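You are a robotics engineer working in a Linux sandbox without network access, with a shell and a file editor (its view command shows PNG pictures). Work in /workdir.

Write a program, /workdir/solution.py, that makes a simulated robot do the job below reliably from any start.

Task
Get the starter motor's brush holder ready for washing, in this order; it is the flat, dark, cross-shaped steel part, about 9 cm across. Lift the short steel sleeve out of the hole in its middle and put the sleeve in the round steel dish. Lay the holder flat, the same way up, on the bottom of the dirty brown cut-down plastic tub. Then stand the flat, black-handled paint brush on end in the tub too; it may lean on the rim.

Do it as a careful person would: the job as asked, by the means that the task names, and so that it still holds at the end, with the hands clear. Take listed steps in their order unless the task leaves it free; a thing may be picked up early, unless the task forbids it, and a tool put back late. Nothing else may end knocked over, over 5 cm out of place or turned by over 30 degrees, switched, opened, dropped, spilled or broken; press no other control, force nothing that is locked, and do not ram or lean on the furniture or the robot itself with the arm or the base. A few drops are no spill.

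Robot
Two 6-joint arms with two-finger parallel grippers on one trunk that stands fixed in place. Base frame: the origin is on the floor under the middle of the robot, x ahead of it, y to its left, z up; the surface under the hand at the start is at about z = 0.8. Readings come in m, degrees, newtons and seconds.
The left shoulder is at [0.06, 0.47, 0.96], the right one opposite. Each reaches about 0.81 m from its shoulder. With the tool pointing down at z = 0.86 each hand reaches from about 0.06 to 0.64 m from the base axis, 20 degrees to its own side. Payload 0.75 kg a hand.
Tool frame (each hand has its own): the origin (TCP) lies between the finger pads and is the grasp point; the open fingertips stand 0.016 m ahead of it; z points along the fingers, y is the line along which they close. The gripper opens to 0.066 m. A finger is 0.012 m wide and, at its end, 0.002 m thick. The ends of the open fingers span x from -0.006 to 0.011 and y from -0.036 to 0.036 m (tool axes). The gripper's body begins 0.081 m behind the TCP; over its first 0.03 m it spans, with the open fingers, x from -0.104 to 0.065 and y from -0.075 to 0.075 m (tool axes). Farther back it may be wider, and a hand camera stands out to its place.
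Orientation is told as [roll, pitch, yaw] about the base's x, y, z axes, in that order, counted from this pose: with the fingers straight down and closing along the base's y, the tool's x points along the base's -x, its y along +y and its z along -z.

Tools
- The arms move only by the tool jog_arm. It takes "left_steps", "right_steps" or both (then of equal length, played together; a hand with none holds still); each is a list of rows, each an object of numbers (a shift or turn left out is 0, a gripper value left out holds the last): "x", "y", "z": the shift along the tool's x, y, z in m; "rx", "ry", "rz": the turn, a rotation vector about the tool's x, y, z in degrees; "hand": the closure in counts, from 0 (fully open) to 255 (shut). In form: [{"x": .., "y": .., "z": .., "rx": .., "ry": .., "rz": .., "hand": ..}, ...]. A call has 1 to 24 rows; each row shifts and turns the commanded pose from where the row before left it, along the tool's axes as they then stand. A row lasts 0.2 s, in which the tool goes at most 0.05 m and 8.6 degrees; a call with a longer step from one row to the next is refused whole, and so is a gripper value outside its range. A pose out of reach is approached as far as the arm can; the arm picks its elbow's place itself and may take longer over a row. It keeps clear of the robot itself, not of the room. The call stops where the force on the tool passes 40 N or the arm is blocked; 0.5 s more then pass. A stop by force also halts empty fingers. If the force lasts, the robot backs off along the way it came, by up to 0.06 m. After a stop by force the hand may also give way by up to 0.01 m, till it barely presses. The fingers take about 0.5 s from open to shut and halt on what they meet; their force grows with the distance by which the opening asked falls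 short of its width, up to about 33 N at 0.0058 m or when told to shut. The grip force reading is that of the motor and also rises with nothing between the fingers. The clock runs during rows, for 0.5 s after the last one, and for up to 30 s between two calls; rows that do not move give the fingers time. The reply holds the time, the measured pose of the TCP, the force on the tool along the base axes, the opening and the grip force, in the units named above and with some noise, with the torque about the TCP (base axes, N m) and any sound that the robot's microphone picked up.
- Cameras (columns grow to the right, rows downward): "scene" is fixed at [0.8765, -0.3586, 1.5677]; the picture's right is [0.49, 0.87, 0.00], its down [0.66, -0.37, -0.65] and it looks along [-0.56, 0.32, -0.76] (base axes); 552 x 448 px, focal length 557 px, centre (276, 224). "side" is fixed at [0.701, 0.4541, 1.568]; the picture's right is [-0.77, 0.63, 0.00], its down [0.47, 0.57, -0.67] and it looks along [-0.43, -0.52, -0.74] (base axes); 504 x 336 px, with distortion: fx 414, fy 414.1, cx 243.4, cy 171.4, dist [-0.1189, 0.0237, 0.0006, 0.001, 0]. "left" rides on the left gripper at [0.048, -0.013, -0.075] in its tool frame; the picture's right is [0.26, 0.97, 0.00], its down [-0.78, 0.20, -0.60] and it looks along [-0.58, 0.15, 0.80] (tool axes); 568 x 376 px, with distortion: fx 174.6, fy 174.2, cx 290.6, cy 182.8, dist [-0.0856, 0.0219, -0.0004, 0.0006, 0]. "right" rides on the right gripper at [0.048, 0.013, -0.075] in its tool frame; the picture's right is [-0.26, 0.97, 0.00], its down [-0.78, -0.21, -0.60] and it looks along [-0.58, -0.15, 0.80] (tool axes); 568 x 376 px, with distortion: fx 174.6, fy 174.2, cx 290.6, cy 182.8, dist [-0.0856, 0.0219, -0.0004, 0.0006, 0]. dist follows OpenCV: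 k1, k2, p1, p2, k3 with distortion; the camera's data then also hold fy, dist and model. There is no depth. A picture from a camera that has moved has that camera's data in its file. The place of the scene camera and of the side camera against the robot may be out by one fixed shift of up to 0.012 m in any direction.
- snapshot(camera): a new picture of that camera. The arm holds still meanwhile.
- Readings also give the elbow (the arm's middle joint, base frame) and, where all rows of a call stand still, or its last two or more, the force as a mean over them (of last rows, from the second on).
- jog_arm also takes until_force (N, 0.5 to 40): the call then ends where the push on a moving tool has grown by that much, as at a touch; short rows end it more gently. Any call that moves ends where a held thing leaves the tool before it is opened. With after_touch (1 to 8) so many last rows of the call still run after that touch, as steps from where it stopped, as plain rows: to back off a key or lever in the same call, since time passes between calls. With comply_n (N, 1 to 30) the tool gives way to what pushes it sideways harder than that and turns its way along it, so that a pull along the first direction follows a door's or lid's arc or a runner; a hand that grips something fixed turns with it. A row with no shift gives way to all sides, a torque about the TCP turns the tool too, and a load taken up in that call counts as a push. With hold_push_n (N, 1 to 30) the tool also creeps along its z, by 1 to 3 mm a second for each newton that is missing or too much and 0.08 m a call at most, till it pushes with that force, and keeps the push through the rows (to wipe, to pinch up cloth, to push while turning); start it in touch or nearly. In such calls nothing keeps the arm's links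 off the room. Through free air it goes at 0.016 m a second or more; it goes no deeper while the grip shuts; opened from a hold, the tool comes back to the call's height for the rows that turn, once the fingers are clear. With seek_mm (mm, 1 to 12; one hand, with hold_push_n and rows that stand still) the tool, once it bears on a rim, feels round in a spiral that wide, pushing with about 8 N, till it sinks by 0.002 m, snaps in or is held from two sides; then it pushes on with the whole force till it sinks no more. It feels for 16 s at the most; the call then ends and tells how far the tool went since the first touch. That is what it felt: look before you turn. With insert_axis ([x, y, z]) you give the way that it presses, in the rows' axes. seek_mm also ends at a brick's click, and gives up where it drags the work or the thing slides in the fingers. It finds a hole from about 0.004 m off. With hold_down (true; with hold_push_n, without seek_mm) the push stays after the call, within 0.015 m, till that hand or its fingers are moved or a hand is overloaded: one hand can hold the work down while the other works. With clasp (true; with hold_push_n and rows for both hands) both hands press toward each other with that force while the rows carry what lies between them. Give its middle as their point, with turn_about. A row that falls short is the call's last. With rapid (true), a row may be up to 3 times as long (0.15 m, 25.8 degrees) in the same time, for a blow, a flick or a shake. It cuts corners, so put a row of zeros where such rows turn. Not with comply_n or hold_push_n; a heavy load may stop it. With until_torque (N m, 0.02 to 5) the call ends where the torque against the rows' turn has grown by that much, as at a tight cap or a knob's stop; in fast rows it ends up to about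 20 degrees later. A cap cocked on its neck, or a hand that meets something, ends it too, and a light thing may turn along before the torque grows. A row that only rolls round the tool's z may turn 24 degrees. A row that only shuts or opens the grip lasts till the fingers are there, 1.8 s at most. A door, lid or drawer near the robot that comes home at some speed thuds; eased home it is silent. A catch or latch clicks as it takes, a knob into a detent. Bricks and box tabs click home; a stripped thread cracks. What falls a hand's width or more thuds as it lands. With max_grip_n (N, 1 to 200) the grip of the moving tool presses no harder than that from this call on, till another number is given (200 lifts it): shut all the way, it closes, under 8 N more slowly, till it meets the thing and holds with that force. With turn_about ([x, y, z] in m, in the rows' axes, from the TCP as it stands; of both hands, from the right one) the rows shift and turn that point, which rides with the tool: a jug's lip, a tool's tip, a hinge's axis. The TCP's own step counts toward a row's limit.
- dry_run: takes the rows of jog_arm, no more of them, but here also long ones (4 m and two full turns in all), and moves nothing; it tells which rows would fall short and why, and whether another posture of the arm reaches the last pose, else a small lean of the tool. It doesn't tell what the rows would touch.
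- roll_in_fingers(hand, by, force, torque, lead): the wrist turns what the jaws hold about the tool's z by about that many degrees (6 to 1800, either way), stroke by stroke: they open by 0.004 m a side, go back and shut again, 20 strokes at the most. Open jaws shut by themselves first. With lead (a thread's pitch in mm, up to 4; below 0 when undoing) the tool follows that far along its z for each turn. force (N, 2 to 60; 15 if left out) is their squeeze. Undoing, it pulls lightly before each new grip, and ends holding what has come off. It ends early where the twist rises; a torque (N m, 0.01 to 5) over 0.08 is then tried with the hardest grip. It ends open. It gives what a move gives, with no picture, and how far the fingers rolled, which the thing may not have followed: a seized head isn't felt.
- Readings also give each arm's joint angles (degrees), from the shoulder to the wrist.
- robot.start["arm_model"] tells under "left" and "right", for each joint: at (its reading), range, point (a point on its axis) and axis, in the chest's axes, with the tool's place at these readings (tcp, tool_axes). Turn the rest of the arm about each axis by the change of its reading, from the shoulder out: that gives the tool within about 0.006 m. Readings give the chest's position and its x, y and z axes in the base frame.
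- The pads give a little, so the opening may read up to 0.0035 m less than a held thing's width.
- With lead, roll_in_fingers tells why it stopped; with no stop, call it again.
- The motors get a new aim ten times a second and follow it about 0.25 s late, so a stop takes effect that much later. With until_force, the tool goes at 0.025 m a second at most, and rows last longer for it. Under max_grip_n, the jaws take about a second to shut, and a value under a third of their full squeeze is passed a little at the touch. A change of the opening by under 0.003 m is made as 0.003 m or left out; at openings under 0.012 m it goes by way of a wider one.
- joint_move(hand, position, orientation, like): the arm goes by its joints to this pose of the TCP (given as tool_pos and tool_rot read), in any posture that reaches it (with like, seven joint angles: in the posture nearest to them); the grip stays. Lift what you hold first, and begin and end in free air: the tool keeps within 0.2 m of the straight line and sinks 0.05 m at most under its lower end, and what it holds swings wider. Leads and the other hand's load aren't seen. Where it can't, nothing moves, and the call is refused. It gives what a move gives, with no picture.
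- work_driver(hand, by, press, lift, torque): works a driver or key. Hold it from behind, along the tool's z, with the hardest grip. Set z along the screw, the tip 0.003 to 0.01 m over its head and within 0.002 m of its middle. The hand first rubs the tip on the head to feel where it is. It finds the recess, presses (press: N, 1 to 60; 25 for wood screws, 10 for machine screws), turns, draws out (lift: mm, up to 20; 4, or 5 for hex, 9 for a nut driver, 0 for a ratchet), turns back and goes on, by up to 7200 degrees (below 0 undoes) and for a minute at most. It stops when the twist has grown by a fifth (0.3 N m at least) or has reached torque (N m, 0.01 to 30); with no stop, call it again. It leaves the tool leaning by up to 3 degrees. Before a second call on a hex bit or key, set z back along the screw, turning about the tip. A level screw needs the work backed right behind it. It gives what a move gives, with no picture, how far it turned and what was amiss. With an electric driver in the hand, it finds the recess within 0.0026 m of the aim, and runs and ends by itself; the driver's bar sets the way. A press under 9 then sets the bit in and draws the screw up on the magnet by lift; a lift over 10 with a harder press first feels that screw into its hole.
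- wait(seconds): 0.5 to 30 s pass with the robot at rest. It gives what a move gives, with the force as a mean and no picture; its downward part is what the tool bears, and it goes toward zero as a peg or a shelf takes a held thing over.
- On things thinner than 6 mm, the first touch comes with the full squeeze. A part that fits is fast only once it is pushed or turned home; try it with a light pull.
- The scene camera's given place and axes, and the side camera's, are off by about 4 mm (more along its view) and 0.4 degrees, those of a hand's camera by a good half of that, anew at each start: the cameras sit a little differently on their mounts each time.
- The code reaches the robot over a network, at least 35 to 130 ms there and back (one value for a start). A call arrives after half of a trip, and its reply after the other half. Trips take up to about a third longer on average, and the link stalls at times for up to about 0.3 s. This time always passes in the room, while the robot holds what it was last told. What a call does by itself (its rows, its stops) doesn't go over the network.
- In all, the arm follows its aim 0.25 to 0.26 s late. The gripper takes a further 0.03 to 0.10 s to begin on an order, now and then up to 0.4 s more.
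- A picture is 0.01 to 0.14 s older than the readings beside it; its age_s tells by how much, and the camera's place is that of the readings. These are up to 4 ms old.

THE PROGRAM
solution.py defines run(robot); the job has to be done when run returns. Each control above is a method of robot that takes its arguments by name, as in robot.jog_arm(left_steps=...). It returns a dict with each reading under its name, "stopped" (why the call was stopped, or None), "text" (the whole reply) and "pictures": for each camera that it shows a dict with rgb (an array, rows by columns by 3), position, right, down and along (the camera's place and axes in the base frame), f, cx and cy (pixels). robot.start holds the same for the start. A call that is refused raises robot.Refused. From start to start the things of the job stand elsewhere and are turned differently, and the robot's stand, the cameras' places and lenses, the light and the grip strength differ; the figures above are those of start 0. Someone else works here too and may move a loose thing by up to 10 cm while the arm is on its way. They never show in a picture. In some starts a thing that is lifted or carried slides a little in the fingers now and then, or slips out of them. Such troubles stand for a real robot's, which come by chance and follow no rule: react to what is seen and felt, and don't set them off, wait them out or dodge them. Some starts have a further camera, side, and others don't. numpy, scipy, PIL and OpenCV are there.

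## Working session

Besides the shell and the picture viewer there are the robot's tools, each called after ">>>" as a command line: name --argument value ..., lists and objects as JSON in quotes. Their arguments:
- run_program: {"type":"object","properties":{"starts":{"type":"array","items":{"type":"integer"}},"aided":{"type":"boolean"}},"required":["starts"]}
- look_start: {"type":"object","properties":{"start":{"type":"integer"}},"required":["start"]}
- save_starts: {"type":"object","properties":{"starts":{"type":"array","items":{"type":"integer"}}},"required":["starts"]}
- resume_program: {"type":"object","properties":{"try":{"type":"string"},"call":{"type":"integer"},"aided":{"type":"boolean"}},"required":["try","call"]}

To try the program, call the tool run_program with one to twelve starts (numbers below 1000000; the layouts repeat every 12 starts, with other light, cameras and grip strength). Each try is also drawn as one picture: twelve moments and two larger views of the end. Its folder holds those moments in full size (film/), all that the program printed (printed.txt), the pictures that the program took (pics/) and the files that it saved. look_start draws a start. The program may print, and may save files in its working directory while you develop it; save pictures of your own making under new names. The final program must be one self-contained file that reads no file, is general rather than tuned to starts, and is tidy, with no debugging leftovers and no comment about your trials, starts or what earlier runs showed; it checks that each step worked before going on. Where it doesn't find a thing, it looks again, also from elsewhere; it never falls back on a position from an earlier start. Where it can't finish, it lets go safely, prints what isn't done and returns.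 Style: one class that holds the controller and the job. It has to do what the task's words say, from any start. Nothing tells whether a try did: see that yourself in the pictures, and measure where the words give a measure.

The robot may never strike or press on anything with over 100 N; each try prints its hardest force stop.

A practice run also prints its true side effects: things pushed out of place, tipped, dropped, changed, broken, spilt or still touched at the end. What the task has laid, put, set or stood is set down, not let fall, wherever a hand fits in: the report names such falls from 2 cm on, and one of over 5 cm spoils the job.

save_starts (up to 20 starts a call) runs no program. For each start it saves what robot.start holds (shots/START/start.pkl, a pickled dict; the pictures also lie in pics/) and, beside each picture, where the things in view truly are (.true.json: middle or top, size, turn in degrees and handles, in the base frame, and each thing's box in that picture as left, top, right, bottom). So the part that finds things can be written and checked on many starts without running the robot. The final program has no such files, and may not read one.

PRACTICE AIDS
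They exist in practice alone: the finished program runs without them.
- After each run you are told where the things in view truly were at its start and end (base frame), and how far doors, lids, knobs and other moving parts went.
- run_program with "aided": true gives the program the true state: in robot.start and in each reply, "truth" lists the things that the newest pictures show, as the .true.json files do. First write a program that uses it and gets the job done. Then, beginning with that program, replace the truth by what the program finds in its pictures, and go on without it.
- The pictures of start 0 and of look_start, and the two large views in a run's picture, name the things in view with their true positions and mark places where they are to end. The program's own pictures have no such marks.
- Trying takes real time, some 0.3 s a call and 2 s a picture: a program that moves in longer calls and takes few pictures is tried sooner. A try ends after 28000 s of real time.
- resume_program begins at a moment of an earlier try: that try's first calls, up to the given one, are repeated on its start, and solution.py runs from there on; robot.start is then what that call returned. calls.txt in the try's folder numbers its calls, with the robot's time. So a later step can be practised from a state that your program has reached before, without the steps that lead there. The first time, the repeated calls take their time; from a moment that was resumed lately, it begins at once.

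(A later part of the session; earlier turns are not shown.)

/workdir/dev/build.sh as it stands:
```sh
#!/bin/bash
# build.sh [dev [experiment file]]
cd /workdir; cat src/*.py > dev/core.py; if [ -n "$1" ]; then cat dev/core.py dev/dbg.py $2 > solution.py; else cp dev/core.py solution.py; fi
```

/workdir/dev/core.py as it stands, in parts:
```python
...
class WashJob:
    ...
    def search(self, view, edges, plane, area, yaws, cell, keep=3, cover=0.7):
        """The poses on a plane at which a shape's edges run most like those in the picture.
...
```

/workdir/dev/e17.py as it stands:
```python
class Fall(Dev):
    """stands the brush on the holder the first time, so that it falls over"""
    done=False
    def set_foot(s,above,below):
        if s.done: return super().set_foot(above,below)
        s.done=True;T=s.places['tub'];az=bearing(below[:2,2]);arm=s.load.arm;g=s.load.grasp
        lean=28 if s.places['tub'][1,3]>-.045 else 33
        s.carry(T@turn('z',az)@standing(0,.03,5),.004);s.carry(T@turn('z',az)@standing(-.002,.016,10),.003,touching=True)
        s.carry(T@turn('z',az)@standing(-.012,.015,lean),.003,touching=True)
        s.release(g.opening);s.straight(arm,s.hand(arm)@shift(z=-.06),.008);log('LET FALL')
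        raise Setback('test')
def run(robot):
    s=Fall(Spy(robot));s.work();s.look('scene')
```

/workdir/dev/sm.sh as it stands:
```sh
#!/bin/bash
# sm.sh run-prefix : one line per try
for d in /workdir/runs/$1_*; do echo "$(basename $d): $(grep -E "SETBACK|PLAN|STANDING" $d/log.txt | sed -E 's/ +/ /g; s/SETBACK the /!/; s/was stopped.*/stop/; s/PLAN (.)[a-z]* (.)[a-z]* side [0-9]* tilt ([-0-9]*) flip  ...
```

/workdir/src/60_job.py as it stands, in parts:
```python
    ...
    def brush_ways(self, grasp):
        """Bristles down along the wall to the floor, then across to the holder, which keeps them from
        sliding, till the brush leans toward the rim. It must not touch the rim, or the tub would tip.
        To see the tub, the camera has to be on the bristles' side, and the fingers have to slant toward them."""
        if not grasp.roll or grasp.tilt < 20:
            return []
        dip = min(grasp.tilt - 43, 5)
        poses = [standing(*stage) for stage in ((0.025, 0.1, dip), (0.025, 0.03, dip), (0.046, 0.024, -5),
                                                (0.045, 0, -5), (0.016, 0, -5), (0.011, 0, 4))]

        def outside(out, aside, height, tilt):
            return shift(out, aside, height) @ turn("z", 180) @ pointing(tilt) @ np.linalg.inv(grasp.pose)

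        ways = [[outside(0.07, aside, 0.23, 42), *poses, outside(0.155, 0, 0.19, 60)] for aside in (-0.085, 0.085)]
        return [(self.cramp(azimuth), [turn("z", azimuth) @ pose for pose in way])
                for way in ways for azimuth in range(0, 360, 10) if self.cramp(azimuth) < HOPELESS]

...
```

```bash
cd /workdir; dev/sm.sh 060 700; grep -A200 "LET FALL" runs/060_start118/log.txt | grep -vE "look |find " | cut -c1-190 | head -110
```

```text
060_start117: sl28f0(0.31,0.01);hr30f1(0.01,0.00);br35f1(0.02,0.00);SETBACK test;L58q1.14;L49q1.23;L56q1.69;br55f1(1.50,0.59);L17q1.36;
060_start118: sl28f0(0.14,0.01);hr26f1(0.01,0.01);!right arm stop;!holder slipped out of the fingers;hr26f1(0.01,0.00);br17f0(0.05,inf);!brush has to be taken in another grasp;br35f1(0.25,0.00);SETBACK test;L46q0.86;L49q1.25;L52q1.54;br55f1(1.41,0.06);!brush rode up on the holder;!brush has slid in the fingers;L31q1.36;
060_start176: sl28f0(0.08,0.01);hr30f1(0.42,0.00);br17f1(0.18,inf);!brush has to be taken in another grasp;br35f1(0.01,0.00);SETBACK test;L17q0.80;L17q0.77;L39q1.46;br70f1(1.09,8.36);!brush has to be taken in another grasp;br35f1(0.09,0.00);L9q1.27;
060_start179: sl20f0(0.01,0.00);hl30f1(0.03,0.00);br35f1(0.01,0.93);SETBACK test;L58q0.89;L54q0.95;L54q1.54;br70f1(0.53,17.60);!brush has to be taken in another grasp;bl35f1(0.80,0.00);L7q1.52;
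LET FALL
SETBACK test
ATTEMPT brush
107 straight r t213 at [ 539. -219. 1030.] err [-1.1 -0.1 -3.5] [-0.6 -0.4  0.8] q [   4.   44.   71.   93.   99. -111.] F [-3.0, -0.7, -8.7] w 0.04 
108 swing    r t217 at [ 453. -195. 1002.] err [ 0.  -0.5 -0.4] [-0.5 -0.5 -0.3] q [ 26.   4. 101.  28.  47. -63.] F [16.7, 6.8, 2.2] w 0.066 
   STANDING lean 46.3 q 0.86 centre [-61.5  17.4  96.5]
110 swing    r t222 at [ 389.  -77. 1004.] err [-1.2  3.2  5.2] [ 0.6 -1.4  0.4] q [ 67.  26.  73. -45.  80.  21.] F [-6.7, -17.8, -4.5] w 0.066 
   STANDING lean 49.2 q 1.25 centre [  8.5 -53.1  77.4]
112 swing    r t227 at [ 282. -402. 1027.] err [ 2.  -1.9 -2.8] [-0.5 -0.3  0.2] q [ 17. -24. 116.   0.  87.   2.] F [12.1, 5.4, 4.3] w 0.066 
113 swing    l t232 at [ 452.   18. 1001.] err [ 0.2  0.  -2.6] [0.  0.2 0.1] q [ 46.  24.  71.  11.  49. -33.] F [-13.9, 15.3, -4.0] w 0.066 
   STANDING lean 52.6 q 1.54 centre [  6.8 -52.5  78.8]
   PLACED brush False
PLAN brush right side 0 tilt 55 flip 1 pick 1.41 place 0.06
115 swing    l t238 at [ 280.  400. 1027.] err [ 0.3 -0.1 -3.5] [ 0.2 -0.  -0. ] q [ 18. -24. 117.   0.  87.   2.] F [11.6, -4.8, 4.4] w 0.066 
116 swing    r t242 at [ 510. -158. 1009.] err [-0.4 -2.4  0.5] [-1.7  1.2  0.2] q [ 27.  44.  31.  20. 104. 118.] F [-28.2, -14.2, -10.3] w 0.04 
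118 straight r t244 at [ 509. -147.  968.] err [ 1.6 -0.9  4.2] [-0.6  0.3  0.3] q [ 30.  44.  39.  15.  97. 114.] F [4.5, 2.1, 5.7] w 0.04 
120 straight r t247 at [ 513. -161.  939.] err [-0.6  1.7  2.3] [ 0.   0.2 -0. ] q [ 29.  42.  46.  14.  92. 112.] F [30.2, 16.5, 4.0] w 0.04 
122 straight r t250 at [ 516. -169.  905.] err [0.2 2.4 1.5] [-0.   0.  -0.2] q [ 26.  40.  57.  17.  82. 107.] F [26.1, 13.7, 1.8] w 0.04 
         TRUE brush [0.51, -0.14, 0.882] yaw 102.0 tilt 137 z [0.809, 0.955]
         TRUE tub [0.504, -0.089, 0.837] yaw -4.0 tilt 0 z [0.8, 0.874]
124 grip 0.000 r t254 at [ 516. -169.  905.] err [-0.1 -0.1 -0.6] [-0.1  0.1 -0. ] q [ 26.  40.  57.  17.  82. 107.] F [6.9, 3.0, -0.8] w 0.0132 
         TRUE holder [0.499, -0.075, 0.81] yaw -116.0 tilt 0 z [0.804, 0.817]
         TRUE brush [0.513, -0.153, 0.926] yaw 102.0 tilt 136 z [0.852, 0.999]
125 straight r t258 at [ 518. -182.  949.] err [-0.5 -0.2 -1.2] [ 0.3 -0.1 -0.2] q [ 25.  39.  51.  17.  89. 108.] F [6.0, 2.6, -5.7] w 0.0132 
         TRUE brush [0.514, -0.152, 0.98] yaw 101.0 tilt 136 z [0.906, 1.053]
126 straight r t260 at [ 518. -182. 1003.] err [ 0.3  0.3 -0.7] [ 0.1 -0.  -0.1] q [ 25.  41.  37.  17. 101. 111.] F [-28.2, -13.1, -11.6] w 0.0132 
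         TRUE brush [0.433, -0.174, 1.0] yaw -180.0 tilt 92 z [0.899, 1.1]
         TRUE brush [0.43, -0.172, 1.002] yaw 69.0 tilt 87 z [0.902, 1.101]
128 swing    r t267 at [ 430. -167. 1046.] err [ 1.4 -1.3 -0.7] [0.  0.1 0.2] q [ 24.  14.  80.  38.  78. -81.] F [18.9, 9.4, 3.6] w 0.0132 
   MEASURED [-7.5 -0.1  2.9  0.2 17.5 -0.4]
   SEAT tilt 55 [-0.  0. -0. -0. 20. -0.]
   NOTE foot r 106.8 z 94.8 az -133 lean -2.6 | centre err [-3.9  8.8 -4.9] lean err 0.4
         TRUE brush [0.513, -0.128, 0.993] yaw 104.0 tilt 80 z [0.895, 1.092]
130 straight r t270 at [ 516. -131. 1047.] err [-0.8 -0.2 -1.6] [-0.6  0.2 -0.2] q [ 21.  37.  47.  46.  89. -76.] F [-28.6, -9.3, -9.6] w 0.013 
         TRUE brush [0.506, -0.124, 0.926] yaw 104.0 tilt 81 z [0.828, 1.024]
131 straight r t273 at [ 511. -127.  980.] err [-0.7 -0.2  1. ] [-0.3  0.3 -0.3] q [ 22.  36.  61.  47.  79. -85.] F [5.5, 2.2, 5.6] w 0.013 
   MEASURED [-1.3 -0.2 -0.2  0.6 16.  -0.6]
   SEAT tilt 55 [-0.  0. -0. -0. 20. -0.]
   NOTE foot r 28.1 z 23.6 az -98 lean 1.9 | centre err [-5.1  4.1  0. ] lean err 10.9
         TRUE brush [0.518, -0.131, 0.927] yaw 108.0 tilt 87 z [0.828, 1.026]
133 straight r t275 at [ 521. -128.  978.] err [ 0.6  0.1 -0.4] [-0.1 -0.2  0.2] q [ 23.  39.  52.  39.  83. -79.] F [-20.2, -9.2, -4.7] w 0.013 
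   NOTE foot r 45.7 z 23.6 az -80 lean -4.8 | centre err [-7.   5.3 -1.3] lean err -1.8
         TRUE brush [0.517, -0.128, 0.902] yaw -73.0 tilt 91 z [0.804, 1.001]
134 straight r t278 at [ 519. -123.  953.] err [0.6 2.1 3.3] [ 0.1 -0.3 -0. ] q [ 24.  40.  56.  40.  79. -82.] F [1.3, -1.0, 6.3] w 0.013 
   NOTE foot r 42.4 z -1.9 az -78 lean -4.7 | centre err [-6.   5.4 -1.7] lean err -5.7
         TRUE holder [0.5, -0.078, 0.81] yaw -116.0 tilt 0 z [0.804, 0.817]
         TRUE brush [0.515, -0.13, 0.904] yaw -85.0 tilt 91 z [0.806, 1.003]
         TRUE tub [0.505, -0.091, 0.837] yaw -4.0 tilt 0 z [0.8, 0.874]
135 straight r t280 at [ 517. -125.  955.] err [-1.2  0.8 -2.1] [-0.3  0.1 -0.1] q [ 24.  39.  56.  40.  79. -82.] F [-3.3, -0.6, -9.0] w 0.013 
   NOTE foot r 44.2 z 0.2 az -82 lean -5.1 | centre err [-5.   3.9 -1.7] lean err -6.1
   MEASURED [-3.1 -0.2 -0.7  0.1  8.2 -0.7]
   GRIP ok seen 29/142a0 true 40/144a-3 L-1 f42 z2 t0
   FOOT felt over seen 3.8
         TRUE holder [0.498, -0.065, 0.81] yaw -109.0 tilt 0 z [0.804, 0.817]
         TRUE brush [0.512, -0.1, 0.912] yaw 94.0 tilt 84 z [0.813, 1.011]
         TRUE tub [0.504, -0.078, 0.837] yaw 2.0 tilt 0 z [0.8, 0.874]
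137 straight r t283 at [ 517. -101.  965.] err [ 2.1 -0.   5.2] [ 0.4 -0.3 -0.1] q [ 24.  39.  58.  48.  76. -85.] F [16.9, 5.0, 7.8] w 0.0132 
   NOTE foot r 15.5 z 11.1 az -70 lean -4.7 | centre err [-4.7 15.3  1.3] lean err 1.3
         TRUE brush [0.512, -0.098, 0.912] yaw 95.0 tilt 85 z [0.813, 1.01]
138 straight r t285 at [517. -99. 965.] err [3.1 1.4 9.1] [ 0.7 -0.9 -0.1] q [ 24.  39.  59.  48.  75. -85.] F [11.3, 2.5, 11.9] w 0.0132 
   NOTE foot r 12.9 z 10.8 az -61 lean -4.1 | centre err [-4.  15.5  1.1] lean err 0.9
SETBACK the brush rode up on the holder
ATTEMPT brush
         TRUE brush [0.517, -0.097, 1.0] yaw 94.0 tilt 85 z [0.901, 1.099]
139 straight r t288 at [ 518.  -98. 1053.] err [ 0.5  0.7 -1.4] [-0.1 -0.   0.1] q [ 24.  40.  41.  46.  87. -72.] F [-29.4, -13.4, -10.8] w 0.0132 
         TRUE brush [0.435, -0.178, 0.981] yaw 108.0 tilt 74 z [0.884, 1.078]
140 swing    r t290 at [ 445. -185. 1038.] err [-1.3  1.  -2.1] [-0.7  0.1  0.1] q [ 14.  17.  88.  60.  81. -99.] F [19.4, 5.1, 0.1] w 0.0132 
   MEASURED [ 0.1  0.2  3.5  0.5 14.4 -0.6]
   SEAT tilt 55 [-0.  0. -0. -0. 20. -0.]
   NOTE foot r 106.9 z 81.5 az -140 lean 13.1 | centre err [-6.8  8.9  0.5] lean err 29.1
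         TRUE brush [0.527, -0.123, 1.003] yaw 102.0 tilt 82 z [0.905, 1.102]
142 straight r t293 at [ 529. -126. 1058.] err [ 1.8 -2.2 -1. ] [0.1 0.1 0.5] q [ 20.  40.  42.  50.  89. -75.] F [-30.0, -11.2, -10.8] w 0.0132 
         TRUE brush [0.518, -0.115, 0.935] yaw 101.0 tilt 82 z [0.837, 1.034]
143 straight r t296 at [ 524. -118.  990.] err [0.5 0.9 0.7] [ 0.  -0.3  0.2] q [ 21.  38.  57.  51.  79. -86.] F [7.5, 0.6, 5.4] w 0.0132 
   MEASURED [-0.9 -0.2  2.2  0.5 11.8 -0.9]
   SEAT tilt 47 [-0.1 -0.2  2.4  0.1 11.8 -1. ]
SETBACK the brush has slid in the fingers
ATTEMPT brush
         TRUE brush [0.522, -0.114, 1.005] yaw 100.0 tilt 82 z [0.907, 1.104]
145 straight r t299 at [ 525. -118. 1060.] err [ 1.  -0.2 -0.8] [0.1 0.2 0.1] q [ 21.  39.  42.  50.  88. -75.] F [-24.8, -10.4, -8.4] w 0.0132 
         TRUE brush [0.446, -0.178, 0.993] yaw 111.0 tilt 86 z [0.894, 1.091]
146 swing    r t302 at [ 450. -175. 1047.] err [ 1.2 -1.3 -1.4] [-0.3 -0.1 -0. ] q [ 19.  18.  78.  48.  81. -87.] F [22.2, 8.5, 3.2] w 0.0132 
   MEASURED [-0.9 -0.   2.2  0.4 11.5 -0.6]
   SEAT tilt 47 [-0.1 -0.2  2.4  0.1 11.8 -1. ]
   NOTE foot r 115.4 z 91.5 az -124 lean -1.6 | centre err [-6.1  7.7  1. ] lean err 2.4
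         TRUE brush [0.518, -0.114, 1.001] yaw 99.0 tilt 80 z [0.903, 1.099]
148 straight r t304 at [ 521. -119. 1056.] err [ 0.4 -0.3  0.2] [-0.1  0.1  0.1] q [ 20.  37.  47.  52.  86. -78.] F [-27.5, -10.2, -9.4] w 0.0132 
         TRUE brush [0.51, -0.108, 0.932] yaw 100.0 tilt 80 z [0.834, 1.031]
149 straight r t307 at [ 517. -113.  988.] err [-0.3  0.4  1.1] [-0.  -0.   0.2] q [ 21.  37.  61.  53.  77. -88.] F [5.4, 1.4, 6.1] w 0.0132 
   MEASURED [-0.6 -0.2  2.6  0.4 12.4 -0.7]
   SEAT tilt 47 [-0.1 -0.2  2.4  0.1 11.8 -1. ]
   NOTE foot r 19.4 z 30.4 az -86 lean 4.5 | centre err [-3.9  2.9  0.6] lean err 14.5
         TRUE brush [0.517, -0.119, 0.927] yaw -104.0 tilt 90 z [0.829, 1.026]
151 straight r t309 at [ 519. -115.  980.] err [-0.6 -0.  -0.4] [-0.1  0.3 -0.1] q [ 24.  39.  53.  43.  81. -81.] F [-25.7, -11.4, -6.0] w 0.0132 
   NOTE foot r 46.7 z 23.6 az -81 lean -5.3 | centre err [-7.   3.9 -1.3] lean err -5.3
         TRUE brush [0.515, -0.116, 0.902] yaw 49.0 tilt 90 z [0.804, 1.001]
152 straight r t312 at [ 519. -112.  955.] err [0.7 0.4 3.4] [ 0.3 -0.2 -0.2] q [ 24.  40.  58.  44.  76. -84.] F [9.6, 2.2, 8.5] w 0.0132 
   NOTE foot r 44.4 z -1.6 az -78 lean -4.8 | centre err [-3.7  2.6 -1.5] lean err -4.8
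         TRUE brush [0.514, -0.118, 0.905] yaw -87.0 tilt 90 z [0.807, 1.004]
153 straight r t314 at [ 518. -114.  957.] err [-0.4 -1.4 -1.6] [-0.2  0.3 -0. ] q [ 24.  40.  57.  43.  78. -83.] F [-13.1, -7.1, -6.8] w 0.0132 
   NOTE foot r 46.9 z 1.0 az -81 lean -5.3 | centre err [-4.2  2.6 -1.9] lean err -5.3
   MEASURED [-2.4 -0.2  0.8  0.1  7.7 -0.8]
   GRIP ok seen 30/143a0 true 41/145a-3 L-0 f41 z3 t0
   FOOT felt over seen 2.9
         TRUE holder [0.495, -0.05, 0.81] yaw -115.0 tilt 0 z [0.804, 0.817]
         TRUE brush [0.509, -0.088, 0.91] yaw 99.0 tilt 86 z [0.811, 1.008]
         TRUE tub [0.501, -0.063, 0.837] yaw -3.0 tilt 0 z [0.8, 0.874]
155 straight r t317 at [514. -88. 963.] err [-0.8 -0.6  2.2] [-0.1 -0.  -0.2] q [ 25.  41.  57.  48.  75. -83.] F [-21.2, -11.8, -1.4] w 0.0132 
   NOTE foot r 16.2 z 7.1 az -83 lean -5.0 | centre err [-7.6 17.3 -0.8] lean err -1.0
         TRUE brush [0.51, -0.086, 0.91] yaw 96.0 tilt 86 z [0.811, 1.008]
```

```bash
cd /workdir; for d in runs/056_* runs/057_* runs/058_* runs/059_* runs/060_*; do echo "$(basename $d): $(grep -E "MEASURED|UNSEEN|PLAN brush|FOOT felt" $d/log.txt | python -c "
import sys,re
o=[]
for l in sys.stdin:
    if 'PLAN' in l: o.append('| '+l.split()[2][0]+l.split()[6]+'f'+l.split()[8])
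    elif 'FOOT' in l: o.append('F'+l.split()[-1])
    elif 'UNSEEN' in l: o.append('?')
    else: o.append('%.0f'%float(re.search(r'\[(.*)\]',l)[1].split()[4]))
print(' '.join(o))")"; done
```

```text
056_start172: | r35f1 -2 -3 -3 F0.3
056_start174: | r17f0 | r35f1 -1 -1 -2 F-0.5
056_start176: | r17f1 | r35f1 -1 -4 -3 F0.1
056_start178: | r26f1 | r17f0 | r35f1 -1 -0 -1 F-0.3
056_start179: | r35f1 -3 -5 -6 F1.7
056_start180: | r35f1 3 -1 -1 F-1.1
057_start172: | r35f1 -1 -2 -2 -2 F-0.3
057_start173: | r35f1 1 2 -0 0 F-1.0
057_start175: | r35f1 -0 2 -1 -2 F-0.6
058_start172: | r35f1 -2 -3
058_start173: | r35f1 1 1 | r48f0 | r48f0 | r48f0 | r35f1 -1 0 0 F-1.1
058_start179: | r35f1 -3 -6 | l48f0
058_start180: | r35f1 2 -2 | r48f0 | r35f1 1 -3 -4 F-0.0
059_start117: | r35f1 1 0 | r48f0 | r48f0 | r48f0 | r48f0 | r48f0 | r48f0 | r48f0
059_start118: | r17f0 | r35f1 1 3 | r48f0 | r48f0 | r48f0 | r48f0 | r48f0 | r48f0
059_start172: | r35f1 -2 -3 | l48f0 | r35f1 -2 -3 -3 F0.3
059_start175: | r35f1 -0 1 | r48f0 | r35f1 -4 -3 -4 F-0.7
059_start176: | r17f1 | r35f1 3 4 | r48f0 | r48f0 | r48f0 | r48f0 | r48f0 | r48f0
059_start179: | r35f1 -6 -6 | r48f0 | r48f0 | r48f0 | r48f0 | r48f0 | r48f0 | r48f0
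060_start117: | r35f1 2 1 | r55f1 18 17 15 F0.2
060_start118: | r17f0 | r35f1 -1 -2 | r55f1 18 16 8 F3.8 14 12 12 12 8 F2.9
060_start176: | r17f1 | r35f1 -0 -1 | r70f1 | r35f1 1 -2 -2 F0.3
060_start179: | r35f1 -6 -6 | r70f1 | l35f1 2 1 0 F0.4
```

```bash
cd /workdir; python - <<'E'
p='src/60_job.py';s=open(p).read()
def rep(a,b):
    global s
    assert s.count(a)==1,(a,s.count(a));s=s.replace(a,b)
rep('''        To see the tub, the camera has to be on the bristles' side, and the fingers have to slant toward them."""
        if not grasp.roll or grasp.tilt < 20:''','''        To see the tub and the brush, the camera has to be on the bristles' side, with the fingers aslant."""
        if not grasp.roll or not 20 < grasp.tilt < 52:''')
open(p,'w').write(s)
E
grep -l "slipped\|slid in" runs/*/printed.txt | while read f; do echo "$(dirname $f | sed 's/runs.//'): $(grep -hE "slipped|slid|Not done|turned over" $f | sed 's/Setback: the //; s/ out of the fingers//; s/ in the fingers//' | tr '\n' ' ' | cut -c1-200)"; done; ls runs | wc -l
```

```text
010_start1: Trying again: the brush slipped. 
010_start6: Trying again: the brush slipped. 
015_start48: brush slipped. 
015_start51: holder slipped. brush slipped. 
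015_start53: holder slipped. holder slipped. brush slipped. Not done: the brush is not in its place in the tub. 
015_start55: holder slipped. Not done: the holder is not in its place in the tub. Not done: the brush is not in its place in the tub. 
016_start62: holder slipped. 
016_start66: holder slipped. 
016_start68: holder slipped. 
016_start71: holder slipped. 
017_start66: holder slipped. 
017_start71: holder slipped. 
018_start72: sleeve slipped. 
018_start73: sleeve slipped. Not done: the sleeve is not in its place in the dish. Not done: the holder is not in its place in the tub. Not done: the brush is not in its place in the tub. 
018_start74: sleeve slipped. Not done: the sleeve is not in its place in the dish. Not done: the holder is not in its place in the tub. Not done: the brush is not in its place in the tub. 
018_start75: sleeve slipped. 
018_start76: sleeve slipped. 
018_start77: sleeve slipped. Not done: the sleeve is not in its place in the dish. Not done: the holder is not in its place in the tub. Not done: the brush is not in its place in the tub. 
019_start89: holder slipped. 
021_start108: holder slipped. holder slipped. 
029_start126: holder slipped. 
031_start144: holder slipped. Not done: the holder is not in its place in the tub. Not done: the brush is not in its place in the tub. 
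031_start150: holder slipped. 
032_start140: holder slipped. 
035_start140: brush slipped. 
040_start125: holder slipped. Not done: the holder is not in its place in the tub. Not done: the brush is not in its place in the tub. 
045_start110: upturned holder slipped. holder had to be turned over. 
045_start118: upturned holder slipped. 
046_start167: holder slipped. 
046_start168: holder slipped. 
049_start166: brush has slid. 
050_start110: holder slipped. brush has slid. 
050_start112: brush has slid. 
051_start172: brush has slid. Not done: the brush is not in its place in the tub. 
051_start177: holder slipped. 
051_start179: brush has slid. 
051_start180: brush has slid. brush has slid. brush has slid. 
060_start118: holder slipped. brush has slid. 
249
```

```bash
cd /workdir; dev/build.sh dev dev/e17.py; awk 'length>120' dev/core.py; grep -B12 -A22 "slipped" runs/060_start118/log.txt | head -60 | cut -c1-200
```

```text
      find holder r0.03 0.87 [392.6 -62.8 786.6] yaw -4.2 slope 3.1 next [0.82, 0.79] 0.1s
      find holder r0.14 1.70 [395.7 -14.6 796.5] yaw -3.6 slope 4.2 next [0.83, 0.72] 0.1s
 29 straight r t59 at [420. -17. 819.] err [ 0.  -0.5  0.2] [-0.5  0.3  0.1] q [  59.   45.   68.  -23.   58. -106.] F [-9.8, -14.2, 3.0] w 0.034 
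 30 look right
      find holder r0.03 1.81 [388.9  10.5 797.7] yaw 1.3 slope 4.9 next [] 0.1s
 31 straight r t62 at [418.  11. 799.] err [0.6 0.2 0.5] [-0.2 -0.1  0.1] q [  60.   48.   65.  -22.   53. -109.] F [-11.1, -20.6, 3.8] w 0.034 
         TRUE holder [0.385, 0.02, 0.806] yaw -82.0 tilt 0 z [0.8, 0.813]
 33 grip 0.000 r t66 at [419.  13. 800.] err [1.2 1.6 0.8] [ 0.3  0.4 -0.1] q [  60.   48.   65.  -23.   53. -109.] F [-1.0, -3.0, 0.8] w 0.0165 
         TRUE holder [0.384, 0.017, 0.806] yaw -83.0 tilt 0 z [0.8, 0.813]
 34 straight r t68 at [418.  11. 819.] err [ 2.3  0.3 -9.2] [-0.2  0.2 -0.1] q [  60.   46.   65.  -22.   55. -110.] F [-2.9, -5.2, 0.3] w 0.0 stopped in row 7 (right hand): the held thing left the to
SETBACK the right arm was stopped: stopped in row 7 (right hand): the held thing left the tool; the commanded pose is now the measured one
ATTEMPT holder
SETBACK the holder slipped out of the fingers
ATTEMPT holder
 35 straight r t70 at [417.  12. 853.] err [-1.2  0.8  0.8] [ 0.3 -0.2  0.3] q [  60.   44.   63.  -21.   59. -112.] F [-0.7, -2.0, -8.9] w 0.0 
 36 swing    r t73 at [ 512. -115.  910.] err [-3.4  1.5  2.2] [ 0.4 -0.6  0.3] q [  40.   37.   62.   -5.   68. -107.] F [3.5, 5.2, -5.9] w 0.066 
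 37 look right
      find tub r0.03 1.88 [ 512.1 -102.4  800.4] yaw -0.4 slope 5.9 next [0.97, 0.96] 0.1s
      find holder r0.051 0.69 [557.3 -75.8 801.4] yaw 35.5 slope 4.2 next [0.68, 0.64] 0.1s
 38 swing    r t76 at [ 511. -100.  912.] err [-0.5  2.5  4.9] [-0.1 -0.7  0.1] q [ 44.  55.  28. -14.  95. -45.] F [-12.8, -13.6, -1.4] w 0.066 
 39 look right
      find tub r0.03 1.90 [ 510.1 -103.2  796.9] yaw -0.4 slope 5.4 next [1.03, 0.95] 0.1s
      find holder r0.051 0.73 [467.6 -55.3 799. ] yaw -46.3 slope 8.0 next [0.59, 0.59] 0.0s
 40 swing    r t82 at [ 509. -107.  908.] err [-0.6  2.7  0.7] [0.  0.6 0.1] q [38. 37. 62.  2. 68. 96.] F [21.1, 17.6, 0.5] w 0.066 
 41 look right
      find tub r0.03 1.91 [ 509.7 -101.1  802. ] yaw -0.4 slope 5.4 next [0.99, 0.85] 0.1s
      find holder r0.051 0.68 [ 466.  -132.6  811.5] yaw -4.8 slope 7.1 next [0.63, 0.63] 0.1s
   PLACED holder False
 42 swing    r t85 at [343.  -2. 953.] err [-2.1 -1.4  1.6] [-0.1 -0.   0.1] q [58. 28. 68.  2. 69. 85.] F [13.5, 20.4, 2.2] w 0.066 
 43 look right
      find holder rall 1.69 [369.9  18.8 797. ] yaw 3.0 slope 4.0 next [0.84, 0.82] 0.2s
PLAN holder right side 90 tilt 26 flip 1 pick 0.01 place 0.00
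 44 swing    r t88 at [371.  10. 903.] err [0.  2.7 7.9] [-0.6  0.9 -0.3] q [ 50.  31.  77.  22.  53. 127.] F [1.9, 2.8, 6.5] w 0.0343 
 45 look right
      find holder r0.03 1.84 [380.9  18.6 805.1] yaw 92.0 slope 3.1 next [] 0.1s
```

>>> run_program --starts '[117,118,121,122]' --aided true

```text
start 117: the program ran to its end; ended at 260 s after 130 calls; force stops 0; side effects: none; picture: runs/061_start117/film.png
truly, at the start (base frame, m): keeper sleeve middle [0.41, -0.05, 0.809], turned -90.0 degrees; dish top [0.517, 0.22, 0.814], turned -38.0 degrees; brush holder middle [0.41, -0.05, 0.806], turned -90.0 degrees; paint brush middle [0.432, -0.306, 0.806], turned -43.0 degrees; cut-down tub middle [0.55, -0.03, 0.837], turned -90.0 degrees; steel parts dish middle [0.517, 0.22, 0.821], turned -38.0 degrees; scrap of emery cloth middle [0.662, -0.215, 0.806], its own corners [[0.646, -0.172, 0.805], [0.642, -0.257, 0.807], [0.679, -0.258, 0.806], [0.682, -0.174, 0.807]], 94% lying open; carbon brush middle [0.678, -0.308, 0.811], turned -80.0 degrees; carbon brush middle [0.69, -0.272, 0.811], turned 10.0 degrees; starter armature middle [0.741, -0.11, 0.834], turned -131.0 degrees; solenoid plunger middle [0.722, -0.205, 0.813], turned -80.0 degrees
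truly, at the end (base frame, m): keeper sleeve middle [0.519, 0.214, 0.823], turned -71.0 degrees; dish top [0.517, 0.22, 0.814], turned -38.0 degrees; brush holder middle [0.556, -0.005, 0.81], turned -59.0 degrees; wash tub top [0.55, -0.018, 0.804], turned -97.0 degrees; paint brush middle [0.535, -0.064, 0.901], turned 74.0 degrees; cut-down tub middle [0.55, -0.018, 0.837], turned -97.0 degrees; steel parts dish middle [0.517, 0.22, 0.821], turned -38.0 degrees
truly, parts that move: centre plate turns from 0 (shut) to 360 (open) degrees: 0 at the start, 0 to 0 on the way, 0 at the end; shift fork turns from 0 (shut) to 22 (open) degrees: -0 at the start, -0 to -0 on the way, -0 at the end; drive pinion slides from 0 (shut) to 15 (open) mm: -0 at the start, -0 to -0 on the way, -0 at the end; tester switch turns from -18 (shut) to 18 (open) degrees: -17.9 at the start, -17.9 to -17.9 on the way, -17.9 at the end; growler switch turns from -18 (shut) to 18 (open) degrees: -17.9 at the start, -17.9 to -17.9 on the way, -17.9 at the end; spring coil slides from 0 (shut) to 5 (open) mm: 0 at the start, 0 to 0 on the way, 0 at the end; spray trigger turns from 0 (shut) to 16 (open) degrees: -0 at the start, -0 to -0 on the way, -0 at the end
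Setback: test.
Setback: the brush has to be taken in another grasp.

start 118: the program ran to its end; ended at 296 s after 143 calls; force stops 0; side effects: none; picture: runs/061_start118/film.png
truly, at the start (base frame, m): keeper sleeve middle [0.41, -0.05, 0.809], turned -90.0 degrees; dish top [0.448, 0.187, 0.814], turned 129.0 degrees; brush holder middle [0.41, -0.05, 0.806], turned -90.0 degrees; wash tub top [0.518, -0.106, 0.804], turned 1.0 degrees; paint brush middle [0.419, -0.274, 0.806], turned 32.0 degrees; cut-down tub middle [0.518, -0.106, 0.837], turned 1.0 degrees; steel parts dish middle [0.448, 0.187, 0.821], turned 129.0 degrees; scrap of emery cloth middle [0.662, -0.215, 0.806], its own corners [[0.646, -0.172, 0.805], [0.642, -0.257, 0.807], [0.679, -0.258, 0.806], [0.682, -0.174, 0.807]], 94% lying open; carbon brush middle [0.678, -0.308, 0.811], turned -80.0 degrees; carbon brush middle [0.69, -0.272, 0.811], turned 10.0 degrees; starter armature middle [0.741, -0.11, 0.834], turned -131.0 degrees; solenoid plunger middle [0.722, -0.205, 0.813], turned -80.0 degrees
truly, at the end (base frame, m): keeper sleeve middle [0.447, 0.186, 0.823], turned -60.0 degrees; dish top [0.448, 0.187, 0.814], turned 129.0 degrees; brush holder middle [0.525, -0.068, 0.81], turned -65.0 degrees; wash tub top [0.521, -0.082, 0.804], turned 13.0 degrees; paint brush middle [0.508, -0.129, 0.9], turned 73.0 degrees; cut-down tub middle [0.521, -0.082, 0.837], turned 13.0 degrees; steel parts dish middle [0.448, 0.187, 0.821], turned 129.0 degrees; tester switch middle [0.668, 0.482, 0.824], turned to -17.9 degrees (shut -18.0, open 18.0)
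truly, parts that move: centre plate turns from 0 (shut) to 360 (open) degrees: 0 at the start, 0 to 0 on the way, 0 at the end; shift fork turns from 0 (shut) to 22 (open) degrees: -0 at the start, -0 to -0 on the way, -0 at the end; drive pinion slides from 0 (shut) to 15 (open) mm: -0 at the start, -0 to -0 on the way, -0 at the end; tester switch turns from -18 (shut) to 18 (open) degrees: -17.9 at the start, -17.9 to -17.9 on the way, -17.9 at the end; spring coil slides from 0 (shut) to 5 (open) mm: 0 at the start, 0 to 0 on the way, 0 at the end
Setback: the brush has to be taken in another grasp.
Setback: the brush has slid in the fingers.
Setback: test.
Setback: the brush has slid in the fingers.

start 121: the program ran to its end; ended at 292 s after 138 calls; force stops 0; side effects: none; picture: runs/061_start121/film.png
truly, at the start (base frame, m): keeper sleeve middle [0.41, -0.1, 0.809], turned -90.0 degrees; dish top [0.46, 0.146, 0.814], turned -27.0 degrees; brush holder middle [0.41, -0.1, 0.806], turned -90.0 degrees; wash tub top [0.532, -0.088, 0.804], turned -91.0 degrees; paint brush middle [0.525, -0.328, 0.806], turned 136.0 degrees; cut-down tub middle [0.532, -0.088, 0.837], turned -91.0 degrees; steel parts dish middle [0.46, 0.146, 0.821], turned -27.0 degrees; scrap of emery cloth middle [0.662, -0.265, 0.806], its own corners [[0.646, -0.222, 0.805], [0.642, -0.307, 0.807], [0.679, -0.308, 0.806], [0.682, -0.224, 0.807]], 94% lying open
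truly, at the end (base frame, m): keeper sleeve middle [0.459, 0.144, 0.823], turned -80.0 degrees; dish top [0.46, 0.146, 0.814], turned -27.0 degrees; brush holder middle [0.536, -0.057, 0.81], turned -71.0 degrees; wash tub top [0.529, -0.071, 0.804], turned -90.0 degrees; paint brush middle [0.52, -0.118, 0.901], turned 80.0 degrees; cut-down tub middle [0.529, -0.071, 0.837], turned -90.0 degrees; steel parts dish middle [0.46, 0.146, 0.821], turned -27.0 degrees
truly, parts that move: centre plate turns from 0 (shut) to 360 (open) degrees: 0 at the start, 0 to 0 on the way, 0 at the end; shift fork turns from 0 (shut) to 22 (open) degrees: -0 at the start, -0 to -0 on the way, -0 at the end; drive pinion slides from 0 (shut) to 15 (open) mm: -0 at the start, -0 to -0 on the way, -0 at the end; spring coil slides from 0 (shut) to 5 (open) mm: 0 at the start, 0 to 0 on the way, 0 at the end; plier handle turns from 0 (shut) to 42 (open) degrees: 24.1 at the start, 24.1 to 24.1 on the way, 24.1 at the end; spray trigger turns from 0 (shut) to 16 (open) degrees: -0 at the start, -0 to -0 on the way, -0 at the end; tester switch turns from -18 (shut) to 18 (open) degrees: -17.9 at the start, -17.9 to -17.9 on the way, -17.9 at the end
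Setback: the holder has been moved.
Setback: test.
Setback: the brush has to be taken in another grasp.

start 122: the program ran to its end; ended at 231 s after 116 calls; force stops 1, the hardest at 40 N; side effects: none; picture: runs/061_start122/film.png
truly, at the start (base frame, m): keeper sleeve middle [0.36, -0.1, 0.809], turned -90.0 degrees; dish top [0.332, 0.104, 0.814], turned -26.0 degrees; brush holder middle [0.36, -0.1, 0.806], turned -90.0 degrees; wash tub top [0.5, -0.08, 0.804], turned -90.0 degrees; paint brush middle [0.349, -0.359, 0.806], turned 153.0 degrees; cut-down tub middle [0.5, -0.08, 0.837], turned -90.0 degrees; steel parts dish middle [0.332, 0.104, 0.821], turned -26.0 degrees; scrap of emery cloth middle [0.612, -0.265, 0.806], its own corners [[0.596, -0.222, 0.805], [0.592, -0.307, 0.807], [0.629, -0.308, 0.806], [0.632, -0.224, 0.807]], 94% lying open; carbon brush middle [0.628, -0.358, 0.811], turned -80.0 degrees; carbon brush middle [0.64, -0.322, 0.811], turned 10.0 degrees; solenoid plunger middle [0.672, -0.255, 0.813], turned -80.0 degrees; starter armature middle [0.691, -0.16, 0.834], turned -131.0 degrees; shift fork middle [0.717, -0.138, 0.868], turned to -0.0 degrees (shut 0.0, open 22.0); taped carton middle [0.655, -0.037, 0.818], turned -89.0 degrees; centre plate middle [0.707, -0.141, 0.839], turned to 0.0 degrees (shut 0.0, open 360.0); rubber ring middle [0.722, -0.233, 0.806], turned -90.0 degrees
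truly, at the end (base frame, m): keeper sleeve middle [0.333, 0.102, 0.823], turned -51.0 degrees; dish top [0.332, 0.104, 0.814], turned -26.0 degrees; brush holder middle [0.516, -0.083, 0.81], turned -73.0 degrees; wash tub top [0.503, -0.08, 0.804], turned -88.0 degrees; paint brush middle [0.456, -0.07, 0.901], turned -11.0 degrees; cut-down tub middle [0.503, -0.08, 0.837], turned -88.0 degrees; steel parts dish middle [0.332, 0.104, 0.821], turned -26.0 degrees; tester switch middle [0.618, 0.432, 0.824], turned to -17.9 degrees (shut -18.0, open 18.0); carbon brush middle [0.628, -0.358, 0.811], turned -80.0 degrees; scrap of emery cloth middle [0.612, -0.265, 0.806], its own corners [[0.596, -0.222, 0.805], [0.592, -0.307, 0.807], [0.629, -0.308, 0.806], [0.632, -0.224, 0.807]], 94% lying open; carbon brush middle [0.64, -0.322, 0.811], turned 10.0 degrees; new carbon brush middle [0.62, 0.57, 0.807], turned -50.0 degrees
truly, parts that move: shift fork turns from 0 (shut) to 22 (open) degrees: -0 at the start, -0 to -0 on the way, -0 at the end; centre plate turns from 0 (shut) to 360 (open) degrees: 0 at the start, 0 to 0 on the way, 0 at the end; tester switch turns from -18 (shut) to 18 (open) degrees: -17.9 at the start, -17.9 to -17.9 on the way, -17.9 at the end; drive pinion slides from 0 (shut) to 15 (open) mm: -0 at the start, -0 to -0 on the way, -0 at the end; spray trigger turns from 0 (shut) to 16 (open) degrees: -0 at the start, -0 to -0 on the way, -0 at the end
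Setback: test.
Setback: the right arm was stopped: stopped in row 7 (right hand): the force on the tool passed its limit at 40 N (the readings are from after the stop); the commanded pose is now the measured one.
Setback: the brush has slid in the fingers.
```

```bash
cd /workdir; grep -B30 "slipped" runs/060_start118/log.txt | grep -E "find holder|TRUE holder|straight|swing|PLAN" | cut -c1-150 | head -20; for r in 029_start126 032_start140 040_start125 050_start110 021_start108 019_start89; do echo "== $r"; [ -f runs/$r/log.txt ] && grep -m1 -B22 "holder slipped" runs/$r/log.txt | grep -E "find holder|TRUE holder|grip|stopped|PLAN" | cut -c1-170; done; grep -B14 -A6 "force on the tool" runs/061_start122/log.txt | cut -c1-190 | head -50
```

```text
 18 straight l t38 at [449. 186. 828.] err [-0.5 -2.   4.7] [ 0.1 -1.1 -0.1] q [ 30.  21. 110.  33.  25. -57.] F [-11.7, 7.3, 9.9] w 0.0295 
 21 straight l t44 at [447. 188. 891.] err [-1.7  0.2 -0.4] [ 0.4 -0.2  0.1] q [ 30.  14. 107.  23.  36. -47.] F [-2.2, -0.5, -9.9] w 0.0465 
PLAN holder right side 90 tilt 26 flip 1 pick 0.01 place 0.01
 23 swing    l t47 at [ 279.  402. 1028.] err [-1.   1.7 -1.6] [ 0.5 -0.5 -0.3] q [ 17. -24. 117.   0.  87.   2.] F [11.1, -4.6, 4.8] w 0.0465 
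 25 swing    r t54 at [399. -55. 894.] err [ 1.2 -1.9 -0.6] [-0.4  0.3 -0. ] q [  60.   30.   81.  -27.   59. -108.] F [-8.7, -16.2, 0.5] w 0.034 
      find holder r0.03 1.81 [401.7 -53.9 792.7] yaw -6.7 slope 2.3 next [] 0.1s
         TRUE holder [0.395, -0.012, 0.806] yaw -88.0 tilt 0 z [0.8, 0.813]
 27 straight r t56 at [402. -53. 844.] err [0.3 1.5 1.1] [-0.1  0.4 -0.1] q [  60.   35.   81.  -27.   56. -100.] F [-9.5, -12.4, 2.8] w 0.034 
         TRUE holder [0.386, 0.015, 0.806] yaw -83.0 tilt 0 z [0.8, 0.813]
      find holder r0.03 0.87 [392.6 -62.8 786.6] yaw -4.2 slope 3.1 next [0.82, 0.79] 0.1s
      find holder r0.14 1.70 [395.7 -14.6 796.5] yaw -3.6 slope 4.2 next [0.83, 0.72] 0.1s
 29 straight r t59 at [420. -17. 819.] err [ 0.  -0.5  0.2] [-0.5  0.3  0.1] q [  59.   45.   68.  -23.   58. -106.] F [-9.8, -14.2, 3.0] w 0.034 
      find holder r0.03 1.81 [388.9  10.5 797.7] yaw 1.3 slope 4.9 next [] 0.1s
 31 straight r t62 at [418.  11. 799.] err [0.6 0.2 0.5] [-0.2 -0.1  0.1] q [  60.   48.   65.  -22.   53. -109.] F [-11.1, -20.6, 3.8] w 0.034 
         TRUE holder [0.385, 0.02, 0.806] yaw -82.0 tilt 0 z [0.8, 0.813]
         TRUE holder [0.384, 0.017, 0.806] yaw -83.0 tilt 0 z [0.8, 0.813]
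 34 straight r t68 at [418.  11. 819.] err [ 2.3  0.3 -9.2] [-0.2  0.2 -0.1] q [  60.   46.   65.  -22.   55. -110.] F [-2.9, -5.2, 0.3] w 0.0 stopped
== 029_start126
PLAN holder right side 90 tilt 30 flip 1 pick 0.01 place 0.18
      find holder r0.03 1.86 [362.5 -64.1 800.6] yaw -2.3 slope 1.0 next [] 0.1s
      find holder r0.03 1.88 [364.2 -62.3 800.9] yaw -2.4 slope 1.4 next [] 0.1s
      find holder r0.03 1.85 [364.5 -60.8 800.9] yaw -2.3 slope 2.1 next [] 0.1s
         TRUE holder [0.361, -0.048, 0.806] yaw -90.0 tilt 0 z [0.8, 0.813]
         TRUE holder [0.36, -0.05, 0.806] yaw -91.0 tilt 0 z [0.8, 0.813]
 32 grip 0.000 r t67 at [393. -60. 807.] err [0.3 0.5 0.3] [ 0.2 -0.  -0. ] q [ 62.  37.  88. -37.  49. -93.] F [0.3, 1.4, 0.2] w 0.0164 
         TRUE holder [0.36, -0.053, 0.83] yaw -91.0 tilt 1 z [0.823, 0.837]
         TRUE holder [0.375, -0.053, 0.806] yaw -85.0 tilt 0 z [0.8, 0.813]
 34 straight r t72 at [392. -65. 870.] err [  0.1  -1.3 -23.9] [-0.3  0.   0. ] q [  62.   31.   85.  -33.   58. -100.] F [-5.1, -9.4, -0.9] w 0.0 stopped in row 6 (right
SETBACK the right arm was stopped: stopped in row 6 (right hand): the held thing left the tool; the commanded pose is now the measured one
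== 032_start140
         TRUE holder [0.415, 0.079, 0.806] yaw -80.0 tilt 0 z [0.8, 0.813]
PLAN holder right side 0 tilt 30 flip 1 pick 1.06 place 6.56
      find holder r0.03 1.86 [413.5  77.6 805.4] yaw 100.7 slope 1.8 next [] 0.1s
      find holder r0.03 1.84 [415.1  76.7 804.2] yaw 100.7 slope 2.1 next [] 0.1s
      find holder r0.03 1.87 [415.9  75.7 803.5] yaw 100.8 slope 2.4 next [] 0.1s
         TRUE holder [0.417, 0.08, 0.806] yaw -81.0 tilt 0 z [0.8, 0.813]
 36 grip 0.000 r t67 at [415. 107. 819.] err [2.4 2.6 8.9] [-0.6  0.5 -0.4] q [ 50.  67.  28.  27.  67. 123.] F [2.6, 2.4, 1.6] w 0.0163 
         TRUE holder [0.413, 0.077, 0.816] yaw -79.0 tilt 15 z [0.8, 0.832]
         TRUE holder [0.409, 0.079, 0.806] yaw -77.0 tilt 0 z [0.8, 0.813]
 38 straight r t71 at [411.  99. 860.] err [-0.2 -1.8  3.2] [-0.6  0.1 -0.2] q [ 50.  62.  30.  26.  70. 125.] F [-20.5, -25.7, -1.8] w 0.0 stopped in row 5 (right hand):
SETBACK the right arm was stopped: stopped in row 5 (right hand): the held thing left the tool; the commanded pose is now the measured one
== 040_start125
      find holder r0.03 1.85 [348.8 -92.5 800.2] yaw 1.5 slope 0.8 next [] 0.1s
      find holder r0.03 1.89 [349.4 -93.6 799.7] yaw 1.4 slope 1.3 next [] 0.1s
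      find holder r0.03 1.87 [350.3 -95.1 800.6] yaw 1.4 slope 1.5 next [] 0.1s
         TRUE holder [0.362, -0.098, 0.806] yaw -90.0 tilt 0 z [0.8, 0.813]
 32 grip 0.000 r t62 at [380. -93. 806.] err [ 1.2 -0.2  0.4] [ 0.   0.2 -0. ] q [ 59.  30. 100. -33.  40. -98.] F [-1.3, -0.1, -0.7] w 0.0166 
         TRUE holder [0.36, -0.102, 0.832] yaw -90.0 tilt 1 z [0.825, 0.839]
         TRUE holder [0.359, -0.104, 0.867] yaw -91.0 tilt 1 z [0.859, 0.874]
         TRUE holder [0.441, -0.079, 0.837] yaw -91.0 tilt 91 z [0.8, 0.874]
 35 swing    r t69 at [485. -76. 901.] err [-25.3  -0.5  -4.6] [-1.3 -0.5  3.4] q [  48.   32.   75.  -17.   52. -140.] F [0.9, 1.7, -2.0] w 0.0 stopped in row 7 (right h
SETBACK the right arm was stopped: stopped in row 7 (right hand): the held thing left the tool; the commanded pose is now the measured one
== 050_start110
PLAN holder right side 0 tilt 26 flip 1 pick 0.01 place 0.01
      find holder r0.03 1.83 [ 364.1 -103.9  802.7] yaw 0.5 slope 1.2 next [] 0.1s
      find holder r0.03 1.85 [ 362.6 -102.6  802.5] yaw 0.7 slope 1.7 next [] 0.1s
      find holder r0.03 1.84 [ 361.7 -102.1  801.5] yaw 1.0 slope 1.3 next [] 0.1s
         TRUE holder [0.362, -0.1, 0.806] yaw -90.0 tilt 0 z [0.8, 0.813]
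         TRUE holder [0.361, -0.105, 0.807] yaw -90.0 tilt 0 z [0.8, 0.813]
 31 grip 0.000 r t56 at [ 390. -102.  808.] err [ 0.6 -0.3  0.6] [-0.2  0.1  0.1] q [ 58.  30.  99. -37.  42. -96.] F [-2.7, -6.0, 0.4] w 0.0163 
         TRUE holder [0.36, -0.105, 0.832] yaw -89.0 tilt 1 z [0.825, 0.839]
         TRUE holder [0.407, -0.116, 0.806] yaw -109.0 tilt 0 z [0.8, 0.813]
 33 straight r t61 at [ 389. -103.  882.] err [ 0.1 -0.3  0. ] [-0.2  0.1  0. ] q [  58.   22.   96.  -30.   51. -106.] F [-3.3, -7.9, -2.5] w 0.0 stopped in row 7 (right
SETBACK the right arm was stopped: stopped in row 7 (right hand): the held thing left the tool; the commanded pose is now the measured one
== 021_start108
== 019_start89
PLAN holder right side 90 tilt 26 flip 1 pick 0.01 place 0.03
      find holder r0.03 0.88/1.00 [348.5 -88.4 801. ] yaw 0.3 slope 0.8 next [] 0.1s
      find holder r0.03 0.89/1.00 [348.6 -89.1 799.4] yaw 0.2 slope 1.4 next [] 0.1s
      find holder r0.03 0.88/1.00 [349.3 -91.8 800.4] yaw 0.1 slope 1.3 next [] 0.1s
         TRUE holder [0.359, -0.095, 0.807] yaw -90.0 tilt 0 z [0.8, 0.813]
 32 grip 0.000 r t69 at [378. -89. 806.] err [ 0.8 -0.   0.4] [-0.1  0.1  0.1] q [ 60.  30.  98. -33.  41. -97.] F [-2.4, -4.8, -0.6] w 0.0167 
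         TRUE holder [0.357, -0.097, 0.829] yaw -91.0 tilt 1 z [0.822, 0.837]
         TRUE holder [0.388, -0.105, 0.806] yaw -94.0 tilt 0 z [0.8, 0.813]
 34 straight r t74 at [376. -91. 873.] err [0.5 0.3 0.5] [-0.   0.1  0.3] q [  60.   24.   95.  -28.   51. -104.] F [-2.4, -4.0, -1.5] w 0.0 stopped in row 7 (right hand)
SETBACK the right arm was stopped: stopped in row 7 (right hand): the held thing left the tool; the commanded pose is now the measured one
 81 straight r t167 at [453. -55. 957.] err [1.2 1.1 2. ] [3.4 1.3 0.3] q [  42.   50.   28.   13.  100. -108.] F [-26.5, -23.7, -8.6] w 0.04 
 82 look right
      find brush r0.03 1.39 [451.4 -58.9 879.8] yaw -25.6 slope 46.4 next [] 0.1s
 83 straight r t169 at [435. -47. 932.] err [ 1.4 -0.2 -0.2] [ 1.6  0.9 -0.1] q [  45.   53.   27.   10.  102. -108.] F [-24.3, -25.3, -7.0] w 0.04 
 84 look right
      find brush r0.03 1.32 [450.7 -55.6 872.3] yaw -24.5 slope 47.3 next [] 0.1s
      find brush r0.14 1.27 [451.1 -58.1 880.2] yaw -25.8 slope 45.1 next [1.04, 0.95] 0.4s
 85 straight r t173 at [430. -44. 906.] err [3.7 0.2 4.5] [0.6 0.5 0.2] q [  45.   53.   33.   11.   98. -109.] F [26.1, 25.2, 4.6] w 0.04 
         TRUE holder [0.513, -0.081, 0.81] yaw -78.0 tilt 0 z [0.804, 0.817]
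         TRUE brush [0.456, -0.054, 0.883] yaw -23.0 tilt 137 z [0.81, 0.955]
 87 grip 0.000 r t176 at [430. -44. 906.] err [ 0.2  0.  -0.3] [ 0. -0. -0.] q [  45.   53.   33.   11.   98. -109.] F [10.1, 8.0, -0.2] w 0.0132 
         TRUE brush [0.443, -0.047, 0.93] yaw -21.0 tilt 137 z [0.857, 1.003]
 88 straight r t180 at [417. -38. 953.] err [0.2 2.2 1.1] [ 2.2  0.6 -0.1] q [  46.   50.   28.   12.  103. -106.] F [14.9, 15.4, -0.2] w 0.0132 
         TRUE brush [0.444, -0.046, 0.968] yaw -18.0 tilt 138 z [0.895, 1.041]
 89 straight r t182 at [417. -37. 990.] err [  0.5   0.4 -13.9] [ 4.2  1.3 -0.2] q [  46.   46.   30.   12.  101. -106.] F [-6.4, -6.3, -0.9] w 0.0132 stopped in row 7 (right hand): the forc
SETBACK the right arm was stopped: stopped in row 7 (right hand): the force on the tool passed its limit at 40 N (the readings are from after the stop); the commanded pose is now the measure
ATTEMPT brush
         TRUE brush [0.442, -0.044, 0.981] yaw -17.0 tilt 137 z [0.908, 1.055]
 90 straight r t183 at [ 415.  -36. 1004.] err [-1.9  1.2  0.7] [ 1.3 -0.3 -0.4] q [  46.   45.   28.   13.  102. -106.] F [19.3, 21.0, 4.4] w 0.0132 
         TRUE brush [0.524, -0.195, 0.997] yaw -118.0 tilt 104 z [0.899, 1.094]
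 91 swing    r t188 at [ 527. -183. 1029.] err [-1.  -1.  -2.3] [-0.7 -0.3  0.4] q [ 22.  13.  87.  34.  47. -54.] F [18.9, 7.8, 1.8] w 0.0132 
 92 look right
```

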